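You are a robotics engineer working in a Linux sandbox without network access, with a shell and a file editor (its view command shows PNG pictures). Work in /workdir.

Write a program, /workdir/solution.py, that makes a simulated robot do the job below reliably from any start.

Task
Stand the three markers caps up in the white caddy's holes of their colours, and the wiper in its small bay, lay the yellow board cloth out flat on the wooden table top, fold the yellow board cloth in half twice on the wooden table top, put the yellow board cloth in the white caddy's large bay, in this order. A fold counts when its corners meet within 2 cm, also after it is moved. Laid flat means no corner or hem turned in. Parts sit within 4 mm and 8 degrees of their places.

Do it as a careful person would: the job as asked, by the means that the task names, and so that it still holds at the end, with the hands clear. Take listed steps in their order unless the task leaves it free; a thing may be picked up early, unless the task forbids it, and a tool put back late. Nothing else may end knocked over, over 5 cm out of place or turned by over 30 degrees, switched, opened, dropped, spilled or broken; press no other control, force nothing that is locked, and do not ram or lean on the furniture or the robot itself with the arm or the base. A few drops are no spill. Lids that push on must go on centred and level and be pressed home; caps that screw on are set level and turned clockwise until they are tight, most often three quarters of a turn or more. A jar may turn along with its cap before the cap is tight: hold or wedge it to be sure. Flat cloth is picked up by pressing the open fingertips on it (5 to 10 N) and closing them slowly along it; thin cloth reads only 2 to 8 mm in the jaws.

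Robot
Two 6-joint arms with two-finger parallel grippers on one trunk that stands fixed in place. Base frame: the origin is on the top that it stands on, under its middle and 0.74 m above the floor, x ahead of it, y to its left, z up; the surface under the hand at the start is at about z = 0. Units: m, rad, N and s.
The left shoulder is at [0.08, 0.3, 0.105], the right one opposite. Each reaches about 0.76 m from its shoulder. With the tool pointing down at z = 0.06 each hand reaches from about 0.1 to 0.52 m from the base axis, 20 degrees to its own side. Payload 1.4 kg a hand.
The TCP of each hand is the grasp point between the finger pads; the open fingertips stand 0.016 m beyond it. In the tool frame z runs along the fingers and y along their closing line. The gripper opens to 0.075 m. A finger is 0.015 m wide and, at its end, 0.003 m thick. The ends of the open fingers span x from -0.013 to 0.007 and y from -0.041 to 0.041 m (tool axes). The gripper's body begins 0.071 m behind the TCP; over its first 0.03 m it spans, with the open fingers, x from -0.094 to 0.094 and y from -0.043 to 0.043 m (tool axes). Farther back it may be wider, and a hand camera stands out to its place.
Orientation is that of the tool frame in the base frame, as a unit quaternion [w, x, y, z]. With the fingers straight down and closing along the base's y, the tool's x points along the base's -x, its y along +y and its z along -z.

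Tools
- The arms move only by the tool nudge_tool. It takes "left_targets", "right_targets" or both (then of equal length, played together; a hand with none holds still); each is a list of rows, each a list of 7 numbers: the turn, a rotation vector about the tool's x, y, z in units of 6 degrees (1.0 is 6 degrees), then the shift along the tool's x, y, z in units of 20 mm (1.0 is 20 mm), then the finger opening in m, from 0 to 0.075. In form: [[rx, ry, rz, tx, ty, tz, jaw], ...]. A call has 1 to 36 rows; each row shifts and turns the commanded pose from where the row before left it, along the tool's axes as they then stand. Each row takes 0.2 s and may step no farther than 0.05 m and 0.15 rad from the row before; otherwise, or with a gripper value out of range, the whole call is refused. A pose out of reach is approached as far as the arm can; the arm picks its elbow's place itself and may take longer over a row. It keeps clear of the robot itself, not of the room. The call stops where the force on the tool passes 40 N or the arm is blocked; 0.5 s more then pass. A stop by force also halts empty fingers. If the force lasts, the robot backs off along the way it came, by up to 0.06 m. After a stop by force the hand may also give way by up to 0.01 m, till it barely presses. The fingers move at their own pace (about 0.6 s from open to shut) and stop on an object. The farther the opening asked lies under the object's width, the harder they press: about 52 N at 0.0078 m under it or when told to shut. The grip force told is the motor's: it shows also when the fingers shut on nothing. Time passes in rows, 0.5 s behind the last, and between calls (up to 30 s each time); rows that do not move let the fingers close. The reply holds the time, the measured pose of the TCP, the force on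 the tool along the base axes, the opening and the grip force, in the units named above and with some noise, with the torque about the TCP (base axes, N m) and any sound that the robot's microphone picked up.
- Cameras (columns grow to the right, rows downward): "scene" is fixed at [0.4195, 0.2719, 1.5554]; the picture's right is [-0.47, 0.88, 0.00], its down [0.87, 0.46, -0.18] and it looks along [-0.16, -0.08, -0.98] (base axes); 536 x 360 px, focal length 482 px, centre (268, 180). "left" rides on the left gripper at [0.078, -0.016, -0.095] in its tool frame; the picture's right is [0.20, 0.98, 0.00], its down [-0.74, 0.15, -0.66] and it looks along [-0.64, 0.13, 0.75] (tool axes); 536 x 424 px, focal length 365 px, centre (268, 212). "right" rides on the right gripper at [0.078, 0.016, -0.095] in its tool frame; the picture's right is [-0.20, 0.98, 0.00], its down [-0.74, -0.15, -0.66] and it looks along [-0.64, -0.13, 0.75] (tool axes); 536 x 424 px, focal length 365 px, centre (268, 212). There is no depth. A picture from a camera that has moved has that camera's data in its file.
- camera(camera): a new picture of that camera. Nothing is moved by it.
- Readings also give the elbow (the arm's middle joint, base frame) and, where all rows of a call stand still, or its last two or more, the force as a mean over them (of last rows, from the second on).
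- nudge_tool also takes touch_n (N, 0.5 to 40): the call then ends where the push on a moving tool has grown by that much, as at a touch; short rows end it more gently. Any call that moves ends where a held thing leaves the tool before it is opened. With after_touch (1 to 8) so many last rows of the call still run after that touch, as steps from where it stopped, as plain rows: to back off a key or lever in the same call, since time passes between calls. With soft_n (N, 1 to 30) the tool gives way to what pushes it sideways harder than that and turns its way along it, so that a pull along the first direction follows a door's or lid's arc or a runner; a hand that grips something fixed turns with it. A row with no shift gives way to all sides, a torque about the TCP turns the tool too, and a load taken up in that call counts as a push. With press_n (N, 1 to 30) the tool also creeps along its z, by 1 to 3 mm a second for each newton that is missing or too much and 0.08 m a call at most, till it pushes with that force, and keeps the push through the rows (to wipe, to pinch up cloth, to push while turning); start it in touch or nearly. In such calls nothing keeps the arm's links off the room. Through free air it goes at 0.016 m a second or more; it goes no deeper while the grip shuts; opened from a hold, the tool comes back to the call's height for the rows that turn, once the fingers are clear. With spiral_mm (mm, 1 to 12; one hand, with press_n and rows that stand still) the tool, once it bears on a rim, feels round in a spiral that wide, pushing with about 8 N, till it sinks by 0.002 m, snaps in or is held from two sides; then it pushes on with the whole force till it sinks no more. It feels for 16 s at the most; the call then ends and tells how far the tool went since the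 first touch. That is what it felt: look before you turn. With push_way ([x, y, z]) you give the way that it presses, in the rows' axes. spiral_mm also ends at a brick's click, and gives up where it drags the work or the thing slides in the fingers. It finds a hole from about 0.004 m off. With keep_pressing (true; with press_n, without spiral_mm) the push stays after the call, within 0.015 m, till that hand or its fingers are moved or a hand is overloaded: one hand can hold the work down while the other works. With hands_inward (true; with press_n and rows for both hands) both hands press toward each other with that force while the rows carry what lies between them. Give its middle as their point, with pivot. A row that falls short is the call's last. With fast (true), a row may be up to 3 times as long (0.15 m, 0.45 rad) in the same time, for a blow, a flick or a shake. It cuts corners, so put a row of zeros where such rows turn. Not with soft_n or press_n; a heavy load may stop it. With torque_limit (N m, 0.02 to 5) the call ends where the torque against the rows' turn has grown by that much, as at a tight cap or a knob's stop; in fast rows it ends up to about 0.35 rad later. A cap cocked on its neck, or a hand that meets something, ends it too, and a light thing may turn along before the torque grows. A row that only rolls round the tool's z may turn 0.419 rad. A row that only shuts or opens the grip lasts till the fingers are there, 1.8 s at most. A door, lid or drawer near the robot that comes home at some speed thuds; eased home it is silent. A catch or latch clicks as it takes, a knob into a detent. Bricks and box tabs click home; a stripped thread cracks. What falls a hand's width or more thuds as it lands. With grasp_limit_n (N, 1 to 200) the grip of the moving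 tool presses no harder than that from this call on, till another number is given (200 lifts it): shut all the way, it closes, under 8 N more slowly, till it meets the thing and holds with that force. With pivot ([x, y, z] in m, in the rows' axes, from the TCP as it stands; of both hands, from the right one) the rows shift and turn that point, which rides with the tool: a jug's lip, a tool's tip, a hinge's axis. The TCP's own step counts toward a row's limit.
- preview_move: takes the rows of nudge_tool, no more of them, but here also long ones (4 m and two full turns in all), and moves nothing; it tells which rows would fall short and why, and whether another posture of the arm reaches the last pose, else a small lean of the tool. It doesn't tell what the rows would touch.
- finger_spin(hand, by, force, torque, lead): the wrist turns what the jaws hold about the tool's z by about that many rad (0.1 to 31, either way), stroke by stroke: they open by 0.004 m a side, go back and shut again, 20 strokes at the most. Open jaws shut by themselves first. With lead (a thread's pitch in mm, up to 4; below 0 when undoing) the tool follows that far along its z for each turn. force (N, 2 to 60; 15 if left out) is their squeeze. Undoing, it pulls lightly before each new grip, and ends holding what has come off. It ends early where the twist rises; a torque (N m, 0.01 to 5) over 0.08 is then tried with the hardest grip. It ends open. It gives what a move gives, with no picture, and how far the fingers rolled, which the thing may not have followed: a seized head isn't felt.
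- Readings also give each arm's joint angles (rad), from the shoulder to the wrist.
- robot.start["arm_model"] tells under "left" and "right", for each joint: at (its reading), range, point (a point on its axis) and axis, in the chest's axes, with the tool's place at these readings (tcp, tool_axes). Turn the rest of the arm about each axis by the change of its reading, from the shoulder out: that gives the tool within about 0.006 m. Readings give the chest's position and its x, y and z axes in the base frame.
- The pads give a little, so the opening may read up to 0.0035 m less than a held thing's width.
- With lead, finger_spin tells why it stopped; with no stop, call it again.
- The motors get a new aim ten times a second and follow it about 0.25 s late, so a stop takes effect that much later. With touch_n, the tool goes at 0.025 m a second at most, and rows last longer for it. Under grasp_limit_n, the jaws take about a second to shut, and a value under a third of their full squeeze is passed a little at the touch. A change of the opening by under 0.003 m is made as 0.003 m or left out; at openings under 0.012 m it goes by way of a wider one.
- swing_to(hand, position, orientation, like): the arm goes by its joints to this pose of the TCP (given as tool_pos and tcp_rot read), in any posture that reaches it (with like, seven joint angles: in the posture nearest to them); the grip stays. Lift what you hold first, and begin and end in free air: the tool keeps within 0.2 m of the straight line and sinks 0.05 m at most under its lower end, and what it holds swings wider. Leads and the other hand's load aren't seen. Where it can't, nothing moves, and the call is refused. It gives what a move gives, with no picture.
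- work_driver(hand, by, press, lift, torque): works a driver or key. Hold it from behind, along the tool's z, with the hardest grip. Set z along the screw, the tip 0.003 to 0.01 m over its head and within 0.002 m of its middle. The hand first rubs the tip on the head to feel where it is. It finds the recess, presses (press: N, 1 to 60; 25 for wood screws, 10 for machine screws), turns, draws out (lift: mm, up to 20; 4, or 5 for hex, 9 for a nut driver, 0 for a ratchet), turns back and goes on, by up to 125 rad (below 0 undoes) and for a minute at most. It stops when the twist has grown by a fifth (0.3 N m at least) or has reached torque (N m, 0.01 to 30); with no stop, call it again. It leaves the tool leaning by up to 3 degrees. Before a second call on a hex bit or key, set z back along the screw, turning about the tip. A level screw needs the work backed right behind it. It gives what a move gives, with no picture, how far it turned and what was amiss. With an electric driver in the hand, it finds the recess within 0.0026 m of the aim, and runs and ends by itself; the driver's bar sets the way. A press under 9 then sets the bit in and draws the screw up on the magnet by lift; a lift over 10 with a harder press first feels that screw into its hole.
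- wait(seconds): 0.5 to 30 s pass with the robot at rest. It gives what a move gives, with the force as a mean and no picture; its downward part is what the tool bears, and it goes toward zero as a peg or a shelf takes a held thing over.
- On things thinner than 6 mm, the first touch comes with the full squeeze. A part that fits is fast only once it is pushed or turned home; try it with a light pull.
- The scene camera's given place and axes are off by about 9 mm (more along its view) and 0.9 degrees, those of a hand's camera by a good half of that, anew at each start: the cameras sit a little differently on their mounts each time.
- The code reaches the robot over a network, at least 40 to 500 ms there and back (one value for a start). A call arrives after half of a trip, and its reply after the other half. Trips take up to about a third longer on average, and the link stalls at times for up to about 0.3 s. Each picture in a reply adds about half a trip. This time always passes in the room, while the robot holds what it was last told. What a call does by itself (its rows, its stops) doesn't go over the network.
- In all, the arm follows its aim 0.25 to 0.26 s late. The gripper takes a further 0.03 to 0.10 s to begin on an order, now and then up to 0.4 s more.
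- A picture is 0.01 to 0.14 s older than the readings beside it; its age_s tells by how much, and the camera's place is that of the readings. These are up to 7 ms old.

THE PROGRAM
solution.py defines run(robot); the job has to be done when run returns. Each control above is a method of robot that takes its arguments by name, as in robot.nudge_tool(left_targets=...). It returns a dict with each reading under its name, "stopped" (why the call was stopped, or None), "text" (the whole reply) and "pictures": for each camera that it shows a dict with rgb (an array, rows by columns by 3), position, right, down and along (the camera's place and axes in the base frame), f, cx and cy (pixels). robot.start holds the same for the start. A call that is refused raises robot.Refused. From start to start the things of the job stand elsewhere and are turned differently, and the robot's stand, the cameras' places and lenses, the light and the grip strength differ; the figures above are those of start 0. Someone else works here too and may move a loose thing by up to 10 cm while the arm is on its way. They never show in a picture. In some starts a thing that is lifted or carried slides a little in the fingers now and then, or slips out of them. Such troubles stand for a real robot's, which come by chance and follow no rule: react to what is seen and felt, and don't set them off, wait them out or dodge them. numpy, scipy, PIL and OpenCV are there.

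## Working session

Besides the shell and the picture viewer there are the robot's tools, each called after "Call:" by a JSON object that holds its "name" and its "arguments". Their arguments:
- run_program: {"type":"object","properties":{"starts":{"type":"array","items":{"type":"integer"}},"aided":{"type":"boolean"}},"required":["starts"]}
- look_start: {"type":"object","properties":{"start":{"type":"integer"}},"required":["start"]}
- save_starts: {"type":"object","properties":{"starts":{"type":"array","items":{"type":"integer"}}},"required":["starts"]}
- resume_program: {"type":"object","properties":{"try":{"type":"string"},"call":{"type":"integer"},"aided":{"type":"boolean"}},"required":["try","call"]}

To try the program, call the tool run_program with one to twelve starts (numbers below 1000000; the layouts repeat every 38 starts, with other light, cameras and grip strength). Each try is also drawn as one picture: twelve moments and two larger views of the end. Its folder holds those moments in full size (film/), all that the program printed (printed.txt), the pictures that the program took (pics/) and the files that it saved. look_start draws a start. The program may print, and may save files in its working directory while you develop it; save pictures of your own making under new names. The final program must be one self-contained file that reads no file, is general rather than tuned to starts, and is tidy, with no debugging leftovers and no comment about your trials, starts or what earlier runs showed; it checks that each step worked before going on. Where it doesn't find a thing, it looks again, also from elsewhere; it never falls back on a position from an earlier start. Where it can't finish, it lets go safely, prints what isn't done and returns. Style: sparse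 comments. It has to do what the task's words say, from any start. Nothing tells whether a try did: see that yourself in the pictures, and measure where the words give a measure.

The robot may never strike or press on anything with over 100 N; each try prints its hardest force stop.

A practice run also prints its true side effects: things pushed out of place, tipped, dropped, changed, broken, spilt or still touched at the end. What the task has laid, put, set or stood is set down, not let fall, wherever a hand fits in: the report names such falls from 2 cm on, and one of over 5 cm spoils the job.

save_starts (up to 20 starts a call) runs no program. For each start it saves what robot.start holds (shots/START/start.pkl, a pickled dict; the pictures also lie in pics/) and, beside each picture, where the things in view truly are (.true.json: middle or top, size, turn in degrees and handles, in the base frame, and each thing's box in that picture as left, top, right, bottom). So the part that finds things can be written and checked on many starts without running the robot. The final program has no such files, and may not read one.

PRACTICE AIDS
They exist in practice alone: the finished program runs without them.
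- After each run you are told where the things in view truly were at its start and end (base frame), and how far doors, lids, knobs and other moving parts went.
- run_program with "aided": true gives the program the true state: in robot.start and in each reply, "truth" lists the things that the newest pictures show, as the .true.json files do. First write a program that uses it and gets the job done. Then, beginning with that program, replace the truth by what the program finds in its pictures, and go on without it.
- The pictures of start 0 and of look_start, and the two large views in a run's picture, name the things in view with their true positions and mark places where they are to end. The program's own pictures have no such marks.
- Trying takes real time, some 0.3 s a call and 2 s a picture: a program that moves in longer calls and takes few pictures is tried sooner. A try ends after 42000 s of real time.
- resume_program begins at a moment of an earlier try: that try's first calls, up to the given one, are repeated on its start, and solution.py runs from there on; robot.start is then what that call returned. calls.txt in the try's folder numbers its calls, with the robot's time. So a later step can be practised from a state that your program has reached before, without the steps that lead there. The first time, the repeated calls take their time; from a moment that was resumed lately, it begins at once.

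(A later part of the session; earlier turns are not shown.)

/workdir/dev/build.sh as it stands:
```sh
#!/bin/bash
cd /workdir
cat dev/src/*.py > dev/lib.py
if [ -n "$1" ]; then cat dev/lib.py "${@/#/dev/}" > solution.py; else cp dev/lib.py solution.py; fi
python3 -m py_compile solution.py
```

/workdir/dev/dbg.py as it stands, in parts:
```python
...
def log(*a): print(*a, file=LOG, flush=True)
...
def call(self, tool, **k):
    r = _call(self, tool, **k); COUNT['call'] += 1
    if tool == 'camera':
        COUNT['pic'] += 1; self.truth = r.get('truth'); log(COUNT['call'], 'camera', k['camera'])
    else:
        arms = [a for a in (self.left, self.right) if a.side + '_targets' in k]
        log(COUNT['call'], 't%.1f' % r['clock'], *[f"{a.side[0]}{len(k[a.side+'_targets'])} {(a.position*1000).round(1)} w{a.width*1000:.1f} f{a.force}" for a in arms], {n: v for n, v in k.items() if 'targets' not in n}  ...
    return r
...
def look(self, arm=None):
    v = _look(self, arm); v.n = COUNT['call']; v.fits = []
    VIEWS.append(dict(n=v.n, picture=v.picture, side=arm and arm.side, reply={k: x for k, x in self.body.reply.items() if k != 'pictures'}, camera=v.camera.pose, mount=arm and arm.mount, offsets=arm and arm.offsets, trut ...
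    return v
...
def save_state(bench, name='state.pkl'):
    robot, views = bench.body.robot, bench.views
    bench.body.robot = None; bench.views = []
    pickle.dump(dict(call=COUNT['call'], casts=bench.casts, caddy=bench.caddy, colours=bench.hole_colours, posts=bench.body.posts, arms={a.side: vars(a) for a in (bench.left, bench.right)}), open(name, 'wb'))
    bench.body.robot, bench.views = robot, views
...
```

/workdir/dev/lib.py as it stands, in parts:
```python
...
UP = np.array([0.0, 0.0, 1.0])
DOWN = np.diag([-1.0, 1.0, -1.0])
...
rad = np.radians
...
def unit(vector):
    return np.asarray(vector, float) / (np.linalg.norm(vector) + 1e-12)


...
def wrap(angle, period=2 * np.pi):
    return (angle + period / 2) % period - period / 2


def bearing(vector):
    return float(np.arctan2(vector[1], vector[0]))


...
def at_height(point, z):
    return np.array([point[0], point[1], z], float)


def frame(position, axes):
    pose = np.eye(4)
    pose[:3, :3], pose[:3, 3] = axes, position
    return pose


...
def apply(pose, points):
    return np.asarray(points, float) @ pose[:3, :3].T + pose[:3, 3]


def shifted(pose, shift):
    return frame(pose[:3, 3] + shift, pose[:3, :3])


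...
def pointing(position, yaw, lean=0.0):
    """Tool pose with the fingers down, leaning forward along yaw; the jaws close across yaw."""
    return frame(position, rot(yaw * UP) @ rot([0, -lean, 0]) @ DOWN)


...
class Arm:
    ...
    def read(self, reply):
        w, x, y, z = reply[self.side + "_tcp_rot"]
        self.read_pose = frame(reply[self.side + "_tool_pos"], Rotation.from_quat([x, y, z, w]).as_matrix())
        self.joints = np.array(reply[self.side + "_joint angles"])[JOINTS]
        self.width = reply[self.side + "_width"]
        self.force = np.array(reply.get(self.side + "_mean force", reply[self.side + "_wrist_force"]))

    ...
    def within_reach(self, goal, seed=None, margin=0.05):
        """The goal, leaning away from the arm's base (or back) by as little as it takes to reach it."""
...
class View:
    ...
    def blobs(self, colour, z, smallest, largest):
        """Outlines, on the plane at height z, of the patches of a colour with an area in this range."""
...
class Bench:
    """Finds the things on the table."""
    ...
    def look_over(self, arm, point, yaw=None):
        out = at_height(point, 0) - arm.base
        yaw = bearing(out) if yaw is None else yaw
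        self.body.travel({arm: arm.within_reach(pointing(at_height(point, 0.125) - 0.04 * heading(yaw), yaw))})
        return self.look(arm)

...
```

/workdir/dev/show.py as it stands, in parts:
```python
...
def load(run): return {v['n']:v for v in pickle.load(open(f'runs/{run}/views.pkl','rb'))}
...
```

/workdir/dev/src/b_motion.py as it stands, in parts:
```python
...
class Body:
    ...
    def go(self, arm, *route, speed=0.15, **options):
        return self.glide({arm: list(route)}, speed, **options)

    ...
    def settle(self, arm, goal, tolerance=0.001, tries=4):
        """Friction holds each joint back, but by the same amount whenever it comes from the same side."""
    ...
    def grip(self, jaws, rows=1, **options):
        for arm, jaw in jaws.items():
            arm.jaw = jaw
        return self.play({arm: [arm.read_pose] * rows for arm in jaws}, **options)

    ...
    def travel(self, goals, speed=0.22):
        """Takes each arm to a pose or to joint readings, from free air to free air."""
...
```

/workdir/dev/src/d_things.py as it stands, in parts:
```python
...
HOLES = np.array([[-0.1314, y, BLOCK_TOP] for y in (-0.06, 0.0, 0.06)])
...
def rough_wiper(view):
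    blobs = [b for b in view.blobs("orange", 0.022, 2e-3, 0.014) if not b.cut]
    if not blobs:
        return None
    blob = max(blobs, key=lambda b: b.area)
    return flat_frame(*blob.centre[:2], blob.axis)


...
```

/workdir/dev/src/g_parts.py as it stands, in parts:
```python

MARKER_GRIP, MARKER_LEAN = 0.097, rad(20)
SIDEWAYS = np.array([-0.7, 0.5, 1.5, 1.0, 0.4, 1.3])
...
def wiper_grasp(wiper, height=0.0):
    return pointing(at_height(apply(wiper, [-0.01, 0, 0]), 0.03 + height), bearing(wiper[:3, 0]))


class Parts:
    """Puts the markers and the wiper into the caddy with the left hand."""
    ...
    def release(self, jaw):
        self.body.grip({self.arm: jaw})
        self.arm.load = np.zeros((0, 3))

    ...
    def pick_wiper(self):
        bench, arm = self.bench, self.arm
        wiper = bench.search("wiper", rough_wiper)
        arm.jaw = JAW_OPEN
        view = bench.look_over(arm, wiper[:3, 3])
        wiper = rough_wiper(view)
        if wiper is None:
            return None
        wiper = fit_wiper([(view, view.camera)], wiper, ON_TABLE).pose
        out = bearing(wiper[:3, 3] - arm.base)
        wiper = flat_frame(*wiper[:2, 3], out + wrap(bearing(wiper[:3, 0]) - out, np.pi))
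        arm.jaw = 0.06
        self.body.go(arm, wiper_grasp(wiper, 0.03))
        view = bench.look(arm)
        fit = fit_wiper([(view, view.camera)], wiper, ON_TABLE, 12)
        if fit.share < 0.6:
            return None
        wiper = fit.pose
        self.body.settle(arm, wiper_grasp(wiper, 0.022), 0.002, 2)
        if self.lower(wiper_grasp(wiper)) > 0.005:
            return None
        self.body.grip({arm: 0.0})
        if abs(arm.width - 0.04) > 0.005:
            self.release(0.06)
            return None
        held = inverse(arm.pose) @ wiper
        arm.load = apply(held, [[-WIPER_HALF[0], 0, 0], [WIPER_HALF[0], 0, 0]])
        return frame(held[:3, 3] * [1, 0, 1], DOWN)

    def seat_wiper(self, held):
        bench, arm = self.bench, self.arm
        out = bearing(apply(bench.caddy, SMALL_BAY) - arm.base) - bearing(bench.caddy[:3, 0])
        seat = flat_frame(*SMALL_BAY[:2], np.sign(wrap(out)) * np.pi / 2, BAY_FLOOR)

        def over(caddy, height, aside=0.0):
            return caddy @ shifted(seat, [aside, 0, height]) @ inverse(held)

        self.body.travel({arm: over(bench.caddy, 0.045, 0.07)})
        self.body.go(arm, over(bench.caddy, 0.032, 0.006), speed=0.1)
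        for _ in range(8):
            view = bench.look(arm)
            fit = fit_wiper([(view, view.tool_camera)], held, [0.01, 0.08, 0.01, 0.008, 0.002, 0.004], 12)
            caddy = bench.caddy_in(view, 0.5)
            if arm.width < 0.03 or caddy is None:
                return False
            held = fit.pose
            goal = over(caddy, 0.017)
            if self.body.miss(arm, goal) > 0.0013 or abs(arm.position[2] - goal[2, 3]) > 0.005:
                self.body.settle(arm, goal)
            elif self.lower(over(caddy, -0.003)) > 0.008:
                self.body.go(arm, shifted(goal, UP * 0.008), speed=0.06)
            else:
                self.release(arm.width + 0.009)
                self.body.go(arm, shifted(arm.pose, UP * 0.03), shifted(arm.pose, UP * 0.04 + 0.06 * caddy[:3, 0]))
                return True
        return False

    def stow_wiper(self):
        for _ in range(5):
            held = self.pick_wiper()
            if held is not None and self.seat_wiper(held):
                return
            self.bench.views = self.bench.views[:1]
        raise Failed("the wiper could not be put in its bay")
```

Call:
{"name": "run_program", "arguments": {"starts": [3], "aided": true}}

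```text
start 3: the program ran to its end; ended at 193 s after 92 calls; force stops 0; side effects: none; picture: runs/009_start3/film.png
truly, at the start (base frame, m): red board marker middle [0.311, 0.286, 0.01], turned 88.0 degrees; green board marker middle [0.401, 0.379, 0.01], turned 79.0 degrees; blue board marker middle [0.386, 0.459, 0.01], turned 90.0 degrees; orange board wiper middle [0.406, 0.526, 0.015], turned -180.0 degrees; yellow board cloth middle [0.189, 0.436, 0.018], its own corners [[0.189, 0.353, 0.001], [0.083, 0.466, 0.002], [0.147, 0.486, 0.019], [0.291, 0.414, 0.001]], 29% lying open; wooden table top top [0.151, 0.035, 0.0], turned 90.0 degrees; white caddy's large bay top [0.36, 0.665, 0.005], turned 90.0 degrees; white caddy middle [0.303, 0.665, 0.025], turned 90.0 degrees; blue t-shirt middle [0.267, -0.162, 0.025], its own corners (two of the hem, then the upper outer ends) [[0.353, -0.161, 0.002], [0.269, -0.129, 0.014], [0.29, -0.261, 0.001], [0.283, -0.088, 0.001]], the middle of its top edge [0.201, -0.249, 0.003], 19% lying open; folded blue t-shirt middle [0.315, -0.532, 0.031], turned 91.0 degrees; folded blue t-shirt middle [0.307, -0.537, 0.01], turned 89.0 degrees
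truly, at the end (base frame, m): red board marker middle [0.173, 0.606, 0.072], turned 4.0 degrees; green board marker middle [0.172, 0.665, 0.072], turned -2.0 degrees; blue board marker middle [0.172, 0.727, 0.072], turned 3.0 degrees; orange board wiper middle [0.406, 0.526, 0.015], turned -180.0 degrees; yellow board cloth middle [0.189, 0.436, 0.018], its own corners [[0.189, 0.353, 0.001], [0.083, 0.466, 0.002], [0.147, 0.486, 0.019], [0.291, 0.414, 0.001]], 29% lying open; wooden table top top [0.151, 0.035, 0.0], turned 90.0 degrees; white caddy's large bay top [0.36, 0.665, 0.005], turned 90.0 degrees; blue t-shirt middle [0.267, -0.162, 0.025], its own corners (two of the hem, then the upper outer ends) [[0.353, -0.161, 0.002], [0.269, -0.129, 0.014], [0.29, -0.261, 0.001], [0.283, -0.088, 0.001]], the middle of its top edge [0.201, -0.249, 0.003], 19% lying open; white caddy middle [0.304, 0.665, 0.025], turned 90.0 degrees; folded blue t-shirt middle [0.315, -0.532, 0.031], turned 91.0 degrees; folded blue t-shirt middle [0.307, -0.537, 0.01], turned 89.0 degrees
Traceback (most recent call last):
  File "solution.py", line 1132, in run
    try: f(robot)
         ~^^^^^^^
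  File "solution.py", line 1143, in run
    log('== wiper'); parts.stow_wiper()
                     ~~~~~~~~~~~~~~~~^^
  File "solution.py", line 1075, in stow_wiper
    raise Failed("the wiper could not be put in its bay")
<run_path>.Failed: the wiper could not be put in its bay
```

```bash
cd /workdir && sed -n '/== blue/,$p' runs/009_start3/log.txt | grep -v camera | cut -c1-150 | head -130
```

```text
== blue
18 t38.8 l24 [348.1 451.5 121.9] w75.0 f[-5.3 -2.5 -2.3]   
   fit 19 marker_edges 0.84 102 [457.  457.9   7.9] [  0.   -0.  177.4]
20 t42.0 l8 [362.3 462.5  49.6] w36.0 f[ 1.1 -0.9  0.1]   
   fit 21 marker_edges 0.95 115 [456.  459.7   7.6] [  2.5  -0.1 178. ]
22 t44.6 l5 [359.1 462.9  37.6] w36.0 f[ 0.8 -0.3  0.7]   
   miss 0.2 dz -0.9
23 t46.5 l4 [358.7 462.7  18.2] w36.0 f[ 0.3 -0.2  0.5] {'touch_n': 6}  
24 t47.8 l1 [358.7 462.3  17.8] w18.2 f[-0.21 -0.45  0.98]   
25 t55.3 l30 [163.4 726.  170.9] w18.2 f[-3.1  4.2 -0.2]   
   fit 26 marker_edges 0.82 46 [-87.6   1.   42.8] [-0.1 20.9 -0.6]
   fit 26 caddy_edges 0.89 228 [304.8 670.1   1.9] [0.5 0.2 0.7]
   miss 2.7 dz 14.0
27 t57.6 l3 [157.1 728.1 166.6] w18.2 f[-0.5  2.1 -1.3]   
28 t59.5 l5 [162.4 725.  162.6] w18.2 f[-1.7  0.9  0.2]   
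   miss 0.7 dz 5.7
29 t61.6 l5 [165.1 725.5 158.3] w18.2 f[-2.2  3.7 -0.6]   
   miss 0.8 dz 1.4
   fit 30 marker_edges 0.82 47 [-87.3   1.4  42.9] [-0.2 21.1 -0.9]
   fit 30 caddy_edges 0.89 240 [306.  668.8   1.6] [0.5 0.3 0.4]
   miss 0.6 dz 1.6
31 t65.6 l9 [166.1 725.9 108. ] w18.2 f[-0.9 -0.8  2.1] {'touch_n': 5}  
32 t67.0 l1 [166.1 725.7 107.1] w46.2 f[-0.66  0.21  0.83]   
33 t68.7 l4 [166.3 725.5 166.9] w46.2 f[ 0.7 -0.4 -1.3]   
== green
34 t74.9 l26 [376.5 374.7 123.4] w75.0 f[2.5 0.8 1.3]   
   fit 35 marker_edges 0.81 98 [470.  365.2   7.6] [  0.   -0.  166.5]
36 t77.9 l7 [376.4 388.1  48.4] w36.0 f[1.8 0.6 1.6]   
   fit 37 marker_edges 0.93 113 [469.4 366.6   6.7] [  2.1  -0.2 167. ]
38 t80.5 l5 [375.1 386.6  38.3] w36.0 f[-0.2 -0.5  0.9]   
   miss 1.8 dz -0.2
39 t82.4 l4 [375.4 388.9  19.2] w36.0 f[0.3 0.3 2.2] {'touch_n': 6}  
40 t83.7 l1 [374.6 388.5  17.6] w18.2 f[ 1.24 -0.24  1.17]   
41 t91.3 l31 [165.  665.8 174.5] w18.2 f[-0.3  1.1  0.9]   
   fit 42 marker_edges 0.86 48 [-87.3   0.3  42.6] [-0.  20.9 -0.2]
   fit 42 caddy_edges 0.80 208 [304.5 669.7   1.4] [0.2 0.2 0.9]
   miss 1.4 dz 18.9
43 t93.5 l3 [158.3 668.  160.6] w18.2 f[ 3.  -3.3 -1. ]   
44 t95.5 l5 [162.8 666.7 155.1] w18.2 f[-0.8 -0.8  0.1]   
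   miss 3.7 dz -0.5
45 t97.4 l5 [164.3 668.  157.4] w18.2 f[-0.6  0.1  0.9]   
   miss 2.6 dz 1.8
46 t99.3 l5 [164.3 665.2 154.2] w18.2 f[-0.8  0.8 -0.4]   
   miss 1.9 dz -1.4
47 t101.3 l5 [165.5 666.1 157.4] w18.2 f[-0.7  0.5 -0.4]   
   miss 1.1 dz 1.8
   fit 48 marker_edges 0.82 46 [-86.9   0.8  42.8] [-0.1 21.2 -0.5]
   fit 48 caddy_edges 0.85 232 [306.1 668.6   1. ] [0.1 0.2 0.6]
   miss 0.7 dz 2.4
49 t105.4 l9 [167.  664.7 107.6] w18.2 f[ 0.3 -0.1  0.5] {'touch_n': 5} stopped in row 9 (left hand): the force on the tool changed by as much as was 
50 t106.8 l1 [166.8 664.8 107.6] w46.2 f[-0.56  0.22 -0.25]   
51 t108.5 l4 [166.9 664.1 173.4] w46.2 f[ 1.2 -2.  -1.1]   
== red
52 t116.0 l32 [254.1  73.4 123.6] w46.2 f[-2.   3.3 -2.4]   
55 t119.9 l8 [266.3 292.4 123.9] w75.0 f[ 2.3 -1.8  0.5]   
   fit 56 marker_edges 0.83 101 [381.6 284.5   7.9] [  0.1  -0.  176.7]
57 t122.6 l6 [285.4 292.2  48.5] w36.0 f[ 1.  -1.1  1.7]   
   fit 58 marker_edges 0.93 112 [381.  284.5   6.8] [  2.6  -0.1 176.6]
59 t125.2 l5 [283.4 290.8  37.4] w36.0 f[-0.5  0.   0.9]   
   miss 1.0 dz -1.1
60 t127.1 l4 [284.1 289.5  19.1] w36.0 f[0.4 0.7 0.5] {'touch_n': 6}  
61 t128.5 l1 [283.3 289.2  17.9] w18.3 f[1.15 0.52 0.05]   
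62 t136.1 l30 [166.9 605.8 172.5] w18.2 f[ 0.1 -0.1  1.2]   
   fit 63 marker_edges 0.89 50 [-87.5   0.6  43.8] [-0.1 21.4 -0.4]
   fit 63 caddy_edges 0.74 227 [304.8 669.5   0.8] [0.1 0.2 0.7]
   miss 0.4 dz 16.8
64 t138.3 l3 [160.3 608.5 166.1] w18.2 f[ 1.  -1.3 -1.3]   
65 t140.3 l5 [165.1 607.1 160.5] w18.2 f[-0.3  0.1 -0.6]   
   miss 1.7 dz 4.8
66 t142.3 l5 [165.3 605.6 155.3] w18.2 f[0.5 0.1 1.4]   
   miss 0.5 dz -0.4
   fit 67 marker_edges 0.86 49 [-87.3   1.   43.8] [-0.1 21.6 -0.6]
   fit 67 caddy_edges 0.78 236 [305.6 668.8   0.8] [0.1 0.3 0.5]
   miss 1.0 dz -0.5
68 t146.7 l8 [167.2 605.1 107.1] w18.2 f[ 0.3 -0.5 -0.7] {'touch_n': 5} stopped in row 8 (left hand): the force on the tool changed by as much as was 
69 t148.0 l1 [167.3 604.9 106.3] w46.2 f[-0.02 -0.05 -0.45]   
70 t149.7 l4 [167.7 604.3 175.7] w46.2 f[ 0.4 -0.4 -0.2]   
== wiper
71 t155.3 l23 [369.4 512.2 125.6] w75.0 f[-2.4 -1.  -1. ]   
73 t159.5 l13 [247.7  70.6 120.3] w75.0 f[-0.5  1.3 -1.1]   
76 t164.3 l13 [369.4 511.2 125.7] w75.0 f[-1.5 -1.8 -2.8]   
78 t168.5 l13 [251.8  71.4 126.4] w75.0 f[ 2.8 -2.9  1.5]   
81 t173.4 l13 [369.1 515.2 127.2] w75.0 f[-5.1 -2.  -2.8]   
83 t177.6 l13 [251.   63.7 125.4] w75.0 f[ 3.1 -3.3  1.6]   
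86 t182.5 l13 [369.2 517.  126.4] w75.0 f[-1.9 -1.6 -0.6]   
88 t186.9 l13 [251.9  69.2 130.6] w75.0 f[ 4.4 -2.7  0.9]   
91 t191.7 l13 [367.1 512.7 124. ] w75.0 f[-1.5 -1.1  0.7]   
Traceback (most recent call last):
  File "solution.py", line 1132, in run
    try: f(robot)
         ~^^^^^^^
  File "solution.py", line 1143, in run
    log('== wiper'); parts.stow_wiper()
                     ~~~~~~~~~~~~~~~~^^
  File "solution.py", line 1075, in stow_wiper
    raise Failed("the wiper could not be put in its bay")
<run_path>.Failed: the wiper could not be put in its bay
```

```bash
cd /workdir && python3 dev/show.py 009_start3 1 72 30 67
```

```text
(no output)
```

View /workdir/view/a.png

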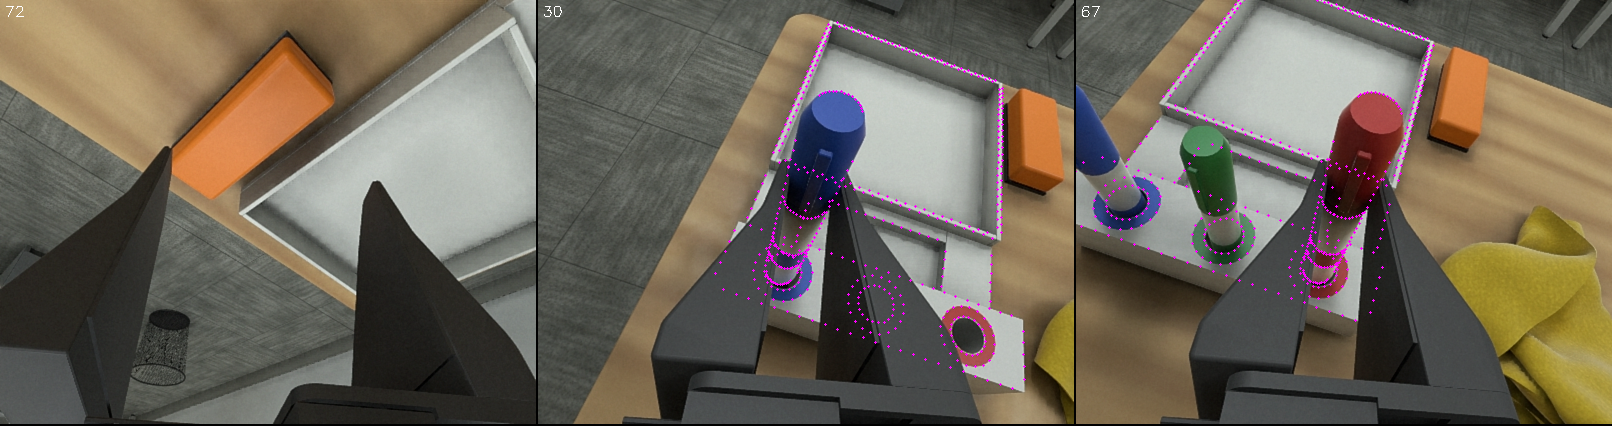

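```bash
cd /workdir && python3 - <<'E'
p='/workdir/dev/src/d_things.py'; s=open(p).read()
s=s.replace('''    blobs = [b for b in view.blobs("orange", 0.022, 2e-3, 0.014) if not b.cut]''','''    blobs = [b for b in view.blobs("orange", 0.022, 2e-3, 0.014) if not b.cut or b.area > 4.5e-3]''')
open(p,'w').write(s)
p='/workdir/dev/src/g_parts.py'; s=open(p).read()
s=s.replace('''        view = bench.look_over(arm, wiper[:3, 3])
''','''        out = bearing(wiper[:3, 3] - arm.base)
        view = bench.look_over(arm, wiper[:3, 3], out + wrap(bearing(wiper[:3, 0]) - out, np.pi))
''').replace('''        out = bearing(wiper[:3, 3] - arm.base)
        wiper = flat_frame''','''        wiper = flat_frame''').replace("arm.jaw = 0.06\n","arm.jaw = 0.057\n").replace("self.release(0.06)","self.release(0.057)")
open(p,'w').write(s)
E
cat >> dev/dbg.py <<'E'
def restore(robot, run, name='state.pkl'):
    S = pickle.load(open(f'/workdir/runs/{run}/{name}', 'rb')); now = robot.start
    first = pickle.load(open(f'/workdir/runs/{run}/start.pkl', 'rb')); pickle.dump(first, open('start.pkl', 'wb'))
    class Old: start = first
    bench = Bench(Old); bench.body.robot = robot
    for a in (bench.left, bench.right): vars(a).update(S['arms'][a.side])
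    bench.casts, bench.caddy, bench.hole_colours, bench.body.posts = S['casts'], S['caddy'], S['colours'], S['posts']
    bench.body.call('wait', seconds=0.5); COUNT['call'] = S['call']; COUNT['call'] += 1
    return bench
E
cat > dev/exp_w.py <<'E'
@guarded
def run(robot):
    bench = restore(robot, '009_start3', 'state0.pkl'); COUNT['call'] = 71
    bench.body.posts = [at_height(p, 0.139) for p in apply(bench.caddy, HOLES)]
    parts = Parts(bench); bench.look()
    log('== wiper'); parts.stow_wiper()
    bench.look_over(bench.left, [0.3, 0.3, 0]); save_state(bench)
    print('done', COUNT, bench.body.reply['clock'])
E
dev/build.sh dbg.py exp_w.py; sed -n '68,73p' runs/009_start3/calls.txt | cut -c1-150
```

```text
68 146.7 s nudge_tool
69 148.0 s nudge_tool
70 149.7 s nudge_tool
71 155.3 s nudge_tool
72 155.7 s camera
73 159.5 s nudge_tool
```

Call:
{"name": "resume_program", "arguments": {"try": "009_start3", "call": 70, "aided": true}}

```text
start 3: the program ran to its end; ended at 169 s after 10 calls; force stops 0; side effects: board wiper is still touched; picture: runs/010_start3/film.png
truly, at the start (base frame, m): red board marker middle [0.311, 0.286, 0.01], turned 88.0 degrees; green board marker middle [0.401, 0.379, 0.01], turned 79.0 degrees; blue board marker middle [0.386, 0.459, 0.01], turned 90.0 degrees; orange board wiper middle [0.406, 0.526, 0.015], turned -180.0 degrees; yellow board cloth middle [0.189, 0.436, 0.018], its own corners [[0.189, 0.353, 0.001], [0.083, 0.466, 0.002], [0.147, 0.486, 0.019], [0.291, 0.414, 0.001]], 29% lying open; wooden table top top [0.151, 0.035, 0.0], turned 90.0 degrees; white caddy's large bay top [0.36, 0.665, 0.005], turned 90.0 degrees; white caddy middle [0.303, 0.665, 0.025], turned 90.0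 degrees; blue t-shirt middle [0.267, -0.162, 0.025], its own corners (two of the hem, then the upper outer ends) [[0.353, -0.161, 0.002], [0.269, -0.129, 0.014], [0.29, -0.261, 0.001], [0.283, -0.088, 0.001]], the middle of its top edge [0.201, -0.249, 0.003], 19% lying open; folded blue t-shirt middle [0.315, -0.532, 0.031], turned 91.0 degrees; folded blue t-shirt middle [0.307, -0.537, 0.01], turned 89.0 degrees
truly, at the end (base frame, m): red board marker middle [0.173, 0.606, 0.072], turned 4.0 degrees; green board marker middle [0.172, 0.665, 0.072], turned -2.0 degrees; blue board marker middle [0.172, 0.727, 0.072], turned 3.0 degrees; orange board wiper middle [0.406, 0.527, 0.015], turned -179.0 degrees; yellow board cloth middle [0.189, 0.436, 0.018], its own corners [[0.189, 0.353, 0.001], [0.083, 0.466, 0.002], [0.147, 0.486, 0.019], [0.291, 0.414, 0.001]], 29% lying open; wooden table top top [0.151, 0.035, 0.0], turned 90.0 degrees; white caddy's large bay top [0.36, 0.665, 0.005], turned 90.0 degrees; white caddy middle [0.304, 0.665, 0.025], turned 90.0 degrees; blue t-shirt middle [0.267, -0.162, 0.025], its own corners (two of the hem, then the upper outer ends) [[0.353, -0.161, 0.002], [0.269, -0.129, 0.014], [0.29, -0.261, 0.001], [0.283, -0.088, 0.001]], the middle of its top edge [0.201, -0.249, 0.003], 19% lying open; folded blue t-shirt middle [0.315, -0.532, 0.031], turned 91.0 degrees; folded blue t-shirt middle [0.307, -0.537, 0.01], turned 89.0 degrees
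Traceback (most recent call last):
  File "solution.py", line 1132, in run
    try: f(robot)
         ~^^^^^^^
  File "solution.py", line 1150, in run
    log('== wiper'); parts.stow_wiper()
                     ~~~~~~~~~~~~~~~~^^
  File "solution.py", line 1072, in stow_wiper
    if held is not None and self.seat_wiper(held):
                            ~~~~~~~~~~~~~~~^^^^^^
  File "solution.py", line 1049, in seat_wiper
    self.body.travel({arm: over(bench.caddy, 0.045, 0.07)})
    ~~~~~~~~~~~~~~~~^^^^^^^^^^^^^^^^^^^^^^^^^^^^^^^^^^^^^^^
  File "solution.py", line 315, in travel
    raise Failed(f"the {arm.side} hand cannot reach {np.round(goal[:3, 3], 2)}")
<run_path>.Failed: the left hand cannot reach [0.3  0.66 0.09]
```

```bash
cd /workdir && python3 - <<'E'
p='/workdir/dev/src/g_parts.py'; s=open(p).read()
s=s.replace("0.03 + height), bearing(wiper[:3, 0]))","0.03 + height), bearing(wiper[:3, 0]), WIPER_LEAN)")
s=s.replace("MARKER_GRIP, MARKER_LEAN = 0.097, rad(20)","MARKER_GRIP, MARKER_LEAN, WIPER_LEAN = 0.097, rad(20), rad(14)")
s=s.replace("return frame(held[:3, 3] * [1, 0, 1], DOWN)","return frame(held[:3, 3] * [1, 0, 1], pointing(UP, 0, WIPER_LEAN)[:3, :3].T)")
s=s.replace("self.body.travel({arm: over(bench.caddy, 0.045, 0.07)})","self.body.travel({arm: arm.within_reach(over(bench.caddy, 0.045, 0.05))})")
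s=s.replace("shifted(arm.pose, UP * 0.04 + 0.06 * caddy[:3, 0]))","arm.within_reach(shifted(arm.pose, UP * 0.04 + 0.05 * caddy[:3, 0])))")
open(p,'w').write(s)
E
dev/build.sh dbg.py exp_w.py
```

```text
(no output)
```

Call:
{"name": "resume_program", "arguments": {"try": "009_start3", "call": 70, "aided": true}}

```text
start 3: the program ran to its end; ended at 215 s after 36 calls; force stops 0; side effects: none; picture: runs/011_start3/film.png
truly, at the start (base frame, m): red board marker middle [0.311, 0.286, 0.01], turned 88.0 degrees; green board marker middle [0.401, 0.379, 0.01], turned 79.0 degrees; blue board marker middle [0.386, 0.459, 0.01], turned 90.0 degrees; orange board wiper middle [0.406, 0.526, 0.015], turned -180.0 degrees; yellow board cloth middle [0.189, 0.436, 0.018], its own corners [[0.189, 0.353, 0.001], [0.083, 0.466, 0.002], [0.147, 0.486, 0.019], [0.291, 0.414, 0.001]], 29% lying open; wooden table top top [0.151, 0.035, 0.0], turned 90.0 degrees; white caddy's large bay top [0.36, 0.665, 0.005], turned 90.0 degrees; white caddy middle [0.303, 0.665, 0.025], turned 90.0 degrees; blue t-shirt middle [0.267, -0.162, 0.025], its own corners (two of the hem, then the upper outer ends) [[0.353, -0.161, 0.002], [0.269, -0.129, 0.014], [0.29, -0.261, 0.001], [0.283, -0.088, 0.001]], the middle of its top edge [0.201, -0.249, 0.003], 19% lying open; folded blue t-shirt middle [0.315, -0.532, 0.031], turned 91.0 degrees; folded blue t-shirt middle [0.307, -0.537, 0.01], turned 89.0 degrees
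truly, at the end (base frame, m): red board marker middle [0.173, 0.606, 0.072], turned 4.0 degrees; green board marker middle [0.173, 0.664, 0.072], turned -4.0 degrees; blue board marker middle [0.172, 0.727, 0.072], turned 3.0 degrees; orange board wiper middle [0.229, 0.667, 0.02], turned -90.0 degrees; yellow board cloth middle [0.189, 0.436, 0.018], its own corners [[0.189, 0.353, 0.001], [0.083, 0.466, 0.002], [0.147, 0.486, 0.019], [0.291, 0.414, 0.001]], 29% lying open; wooden table top top [0.151, 0.035, 0.0], turned 90.0 degrees; white caddy's large bay top [0.36, 0.665, 0.005], turned 90.0 degrees; blue t-shirt middle [0.267, -0.162, 0.025], its own corners (two of the hem, then the upper outer ends) [[0.353, -0.161, 0.002], [0.269, -0.129, 0.014], [0.29, -0.261, 0.001], [0.283, -0.088, 0.001]], the middle of its top edge [0.201, -0.249, 0.003], 19% lying open; folded blue t-shirt middle [0.315, -0.532, 0.031], turned 91.0 degrees; folded blue t-shirt middle [0.307, -0.537, 0.01], turned 89.0 degrees; white caddy middle [0.304, 0.665, 0.025], turned 90.0 degrees
done {'call': 106, 'pic': 9} 214.0
```

```bash
cd /workdir && cat runs/011_start3/log.txt | cut -c1-150 | head -70
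```

```text
1 t151.2 {'seconds': 0.5}  
72 camera scene
== wiper
73 t158.4 l28 [361.7 536.8 125.4] w75.0 f[-2.5 -1.1 -1.4]   
74 camera left
   fit 74 wiper_edges 0.92 97 [410.9 528.9  -2.8] [-0.   0.   1.3]
75 t161.0 l4 [398.9 529.3  59.8] w57.0 f[3.9 2.3 1.1]   
76 camera left
   fit 76 wiper_edges 0.85 86 [412.5 528.1  -2.7] [-0.  -0.   1.1]
77 t163.6 l5 [406.5 524.5  52.1] w57.0 f[-2.  -1.  -0.1]   
   miss 5.2 dz 0.1
78 t165.5 l5 [401.8 529.7  53.5] w57.0 f[-1.3  0.3  0. ]   
   miss 2.0 dz 1.5
79 t167.5 l4 [401.1 529.1  31.7] w57.0 f[0.2 0.4 0.7] {'touch_n': 6}  
80 t169.3 l1 [401.1 529.1  30.9] w41.1 f[1.97 0.87 1.49]   
81 t173.7 l17 [282.7 657.   78.1] w40.6 f[1.2 2.2 0.8]   
82 t175.4 l4 [240.7 659.6  73.6] w40.6 f[2.  3.3 0.4]   
83 camera left
   fit 83 wiper_edges 0.91 70 [ 2.5  0.2 46.3] [  -0.5 -163.2    0. ]
   fit 83 caddy_edges 0.64 113 [304.4 671.5   1.1] [0.5 0.2 0.7]
   miss 10.0 dz 5.4
84 t177.3 l1 [233.5 655.1  78.2] w40.6 f[2.  3.5 0.7]   
85 t179.2 l5 [232.4 659.4  73. ] w40.6 f[-1.6 -4.  -0.7]   
   miss 1.4 dz 4.8
86 t181.2 l5 [230.3 659.8  67.9] w40.6 f[ 1.2  0.9 -0.5]   
   miss 1.3 dz -0.3
87 t183.1 l5 [232.4 658.6  68.1] w40.6 f[-0.5  0.1  1.7]   
   miss 1.3 dz -0.1
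88 t185.1 l5 [231.8 657.8  68.1] w40.6 f[-0.8 -0.6 -0.2]   
   miss 1.7 dz -0.2
89 camera left
   fit 89 wiper_edges 0.91 70 [ 2.5  0.4 46.3] [   0.  -163.1   -0.5]
   fit 89 caddy_edges 0.66 122 [303.9 672.    1. ] [0.6 0.2 0.8]
   miss 2.4 dz -0.2
90 t187.7 l5 [229.1 660.1  68.2] w40.6 f[1.2 3.3 0.5]   
   miss 2.5 dz -0.0
91 t189.6 l5 [231.5 658.3  68.7] w40.6 f[1.3 2.1 0.7]   
   miss 1.2 dz 0.4
92 t191.6 l5 [231.2 659.6  68.3] w40.6 f[0.1 0.9 0. ]   
   miss 0.6 dz 0.1
93 camera left
   fit 93 wiper_edges 0.99 75 [ 3.1  0.  45.2] [  -0.3 -162.4   -0.4]
   fit 93 caddy_edges 0.61 116 [305.6 670.9   0.8] [0.6 0.3 0.5]
   miss 2.3 dz 1.3
94 t194.2 l5 [231.9 658.6  65.1] w40.6 f[-0.2  0.1  0.2]   
   miss 1.1 dz -2.0
95 t196.1 l5 [233.  658.8  67.2] w40.6 f[-0.5 -0.5 -0.9]   
   miss 0.4 dz 0.2
96 camera left
   fit 96 wiper_edges 0.99 75 [ 2.8  0.5 46.7] [  -0.2 -162.5   -0.6]
   fit 96 caddy_edges 0.62 115 [304.2 671.9   1.1] [0.6 0.2 0.7]
   miss 1.6 dz -1.3
97 t198.8 l5 [232.6 658.4  69.7] w40.6 f[1.3 2.3 1.8]   
   miss 1.9 dz 1.2
98 t200.7 l5 [232.9 658.8  69.3] w40.6 f[0.7 0.1 0.7]   
   miss 1.3 dz 0.8
99 t202.7 l5 [231.2 660.6  68.5] w40.6 f[0.5 0.5 1. ]   
   miss 1.9 dz 0.0
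100 t204.6 l5 [231.8 658.3  67.9] w40.6 f[-1.5  0.   1.5]   
   miss 0.7 dz -0.6
101 camera left
   fit 101 wiper_edges 0.99 75 [ 2.6  0.4 46.5] [  -0.2 -162.8   -0.9]
   fit 101 caddy_edges 0.62 115 [303.7 672.    1.2] [0.6 0.2 0.7]
   miss 1.2 dz -0.6
102 t207.1 l4 [230.8 660.   50.3] w40.6 f[0.9 1.2 2.1] {'touch_n': 6}  
103 t208.5 l1 [230.5 659.9  49.6] w49.6 f[-0.35 -0.79  0.64]   
104 t210.2 l4 [277.  661.   84.5] w49.6 f[-1.9 -2.8 -0.4]   
105 t214.0 l14 [265.9 300.8 125.4] w49.6 f[2.9 0.9 1.4]   
106 camera left
```

```bash
cd /workdir
tail -3 runs/011_start3/calls.txt; head -3 runs/011_start3/calls.txt
cat > dev/exp_c1.py <<'E'
def cloth_truth(bench):
    for t in bench.body.truth or []:
        if 'cloth' in t['name']: return t
def T(bench, tag=''):
    bench.look(); t = cloth_truth(bench)
    log('  TRUTH', tag, t and {k: v for k, v in t.items() if k in ('own_corners', 'lies_open', 'top_z', 'centre')}); return t
@guarded
def run(robot):
    bench = restore(robot, '011_start3'); body = bench.body; L = bench.left
    L.jaw = 0.075
    bench.look_over(L, [0.2, 0.44, 0], rad(30))
    t = T(bench); print(t)
    for q in ([0.0,-0.28,2.33,0.67,2.73,-1.47],[0.6,-0.5,2.3,0.8,2.73,-1.2]):
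        body.travel({L: np.array(q)}); bench.look(L)
    c = np.array(t['own_corners'][3]); mid = np.array(t['centre']); d = unit(at_height(c - mid, 0))
    yaw = wrap(bearing(d), np.pi); p = at_height(c - d * 0.02, 0)
    L.jaw = 0.04
    body.travel({L: pointing(p + UP * 0.06, yaw)}); bench.look(L)
    body.go(L, pointing(p + UP * 0.008, yaw), speed=0.04, touch_n=6); bench.look(L)
    L.jaw = 0.0
    body.grip({L: 0.0}, 8, press_n=6); bench.look(L)
    body.go(L, pointing(p + UP * 0.06, yaw)); bench.look(L); T(bench)
    for z, lean in ((0.2, 25), (0.3, 45), (0.42, 60)):
        body.go(L, pointing([0.33, 0.3, z], 0, rad(lean))); bench.look(L); T(bench)
    save_state(bench)
E
dev/build.sh dbg.py exp_c1.py
```

```text
104 210.2 s nudge_tool
105 214.0 s nudge_tool
106 214.4 s camera
1 3.6 s nudge_tool
2 4.0 s camera
3 4.6 s camera
```

Call:
{"name": "resume_program", "arguments": {"try": "011_start3", "call": 106, "aided": true}}

```text
start 3: the program ran to its end; ended at 258 s after 26 calls; force stops 0; side effects: board cloth is still touched; picture: runs/012_start3/film.png
truly, at the start (base frame, m): red board marker middle [0.311, 0.286, 0.01], turned 88.0 degrees; green board marker middle [0.401, 0.379, 0.01], turned 79.0 degrees; blue board marker middle [0.386, 0.459, 0.01], turned 90.0 degrees; orange board wiper middle [0.406, 0.526, 0.015], turned -180.0 degrees; yellow board cloth middle [0.189, 0.436, 0.018], its own corners [[0.189, 0.353, 0.001], [0.083, 0.466, 0.002], [0.147, 0.486, 0.019], [0.291, 0.414, 0.001]], 29% lying open; wooden table top top [0.151, 0.035, 0.0], turned 90.0 degrees; white caddy's large bay top [0.36, 0.665, 0.005], turned 90.0 degrees; white caddy middle [0.303, 0.665, 0.025], turned 90.0 degrees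; blue t-shirt middle [0.267, -0.162, 0.025], its own corners (two of the hem, then the upper outer ends) [[0.353, -0.161, 0.002], [0.269, -0.129, 0.014], [0.29, -0.261, 0.001], [0.283, -0.088, 0.001]], the middle of its top edge [0.201, -0.249, 0.003], 19% lying open; folded blue t-shirt middle [0.315, -0.532, 0.031], turned 91.0 degrees; folded blue t-shirt middle [0.307, -0.537, 0.01], turned 89.0 degrees
truly, at the end (base frame, m): red board marker middle [0.173, 0.606, 0.072], turned 4.0 degrees; green board marker middle [0.173, 0.664, 0.072], turned -3.0 degrees; blue board marker middle [0.172, 0.726, 0.072], turned 3.0 degrees; orange board wiper middle [0.229, 0.666, 0.02], turned -90.0 degrees; yellow board cloth middle [0.333, 0.3, 0.282], its own corners [[0.329, 0.251, 0.165], [0.305, 0.28, 0.106], [0.272, 0.276, 0.285], [0.357, 0.299, 0.443]], 10% lying open; white caddy's large bay top [0.36, 0.665, 0.005], turned 90.0 degrees; blue t-shirt middle [0.267, -0.162, 0.025], its own corners (two of the hem, then the upper outer ends) [[0.353, -0.161, 0.002], [0.269, -0.129, 0.014], [0.29, -0.261, 0.001], [0.283, -0.088, 0.001]], the middle of its top edge [0.201, -0.249, 0.003], 19% lying open; folded blue t-shirt middle [0.315, -0.532, 0.031], turned 91.0 degrees; folded blue t-shirt middle [0.307, -0.537, 0.01], turned 89.0 degrees
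{'name': 'yellow board cloth', 'centre': [0.189, 0.436, 0.018], 'corners': [[0.305, 0.396, 0.011], [0.214, 0.521, 0.015], [0.083, 0.466, 0.002], [0.118, 0.358, 0.002]], 'top_z': 0.054, 'own_corners': [[0.189, 0.353, 0.001], [0.083, 0.466, 0.002], [0.147, 0.486, 0.019], [0.291, 0.414, 0.001]], 'lies_open': 0.29}
```

```bash
cd /workdir && cat runs/012_start3/log.txt | cut -c1-250 | head -70
```

```text
1 t216.1 {'seconds': 0.5}  
108 t218.2 l5 [166.4 422.7 126.5] w75.0 f[2.7 1.5 1.4]   
109 camera left
110 camera scene
  TRUTH  {'centre': [0.189, 0.436, 0.018], 'top_z': 0.054, 'own_corners': [[0.189, 0.353, 0.001], [0.083, 0.466, 0.002], [0.147, 0.486, 0.019], [0.291, 0.414, 0.001]], 'lies_open': 0.29}
111 t223.9 l17 [287.8 467.7 207.3] w75.0 f[-0.6  0.7  0.2]   
112 camera left
113 t226.7 l6 [308.5 333.7 242.6] w75.0 f[ 0.   3.2 -1.9]   
114 camera left
115 t231.5 l16 [276.  419.9  64.4] w40.0 f[0.2 0.  0.9]   
116 camera left
117 t235.5 l9 [269.3 418.2  18. ] w40.0 f[-0.5 -0.4  0.2] {'touch_n': 6} stopped in row 9 (left hand): the force on the tool changed by as much as was asked; the commanded pose now lies on the row's line, as far along as the tool got 
118 camera left
119 t243.5 l8 [269.4 419.1  16.6] w2.6 f[ 0.04 -0.57  7.85] {'press_n': 6}  
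120 camera left
121 t245.7 l3 [271.5 416.4  47. ] w2.6 f[-0.3  0.4 -0.8]   
122 camera left
123 camera scene
  TRUTH  {'centre': [0.195, 0.434, 0.02], 'top_z': 0.07, 'own_corners': [[0.19, 0.341, 0.001], [0.083, 0.467, 0.002], [0.153, 0.487, 0.02], [0.306, 0.413, 0.025]], 'lies_open': 0.29}
124 t249.5 l8 [330.  300.4 200.4] w2.6 f[ 0.4  0.6 -1.5]   
125 camera left
126 camera scene
  TRUTH  {'centre': [0.286, 0.324, 0.079], 'top_z': 0.216, 'own_corners': [[0.216, 0.219, 0.001], [0.22, 0.437, 0.002], [0.242, 0.327, 0.093], [0.368, 0.304, 0.197]], 'lies_open': 0.3}
127 t252.8 l5 [327.9 300.7 298.1] w2.6 f[-0.7  0.4 -4.3]   
128 camera left
129 camera scene
  TRUTH  {'centre': [0.327, 0.298, 0.155], 'top_z': 0.321, 'own_corners': [[0.338, 0.239, 0.034], [0.286, 0.297, 0.001], [0.273, 0.272, 0.167], [0.364, 0.3, 0.31]], 'lies_open': 0.11}
130 t256.3 l6 [328.  302.3 422.8] w2.6 f[-0.5  0.  -4.3]   
131 camera left
132 camera scene
  TRUTH  {'centre': [0.333, 0.301, 0.282], 'top_z': 0.453, 'own_corners': [[0.335, 0.25, 0.164], [0.307, 0.278, 0.106], [0.27, 0.277, 0.285], [0.357, 0.299, 0.443]], 'lies_open': 0.1}
```

```bash
cd /workdir && python3 dev/show.py 012_start3 1 109 112 114 116 118 120 122 125 131
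```

```text
(no output)
```

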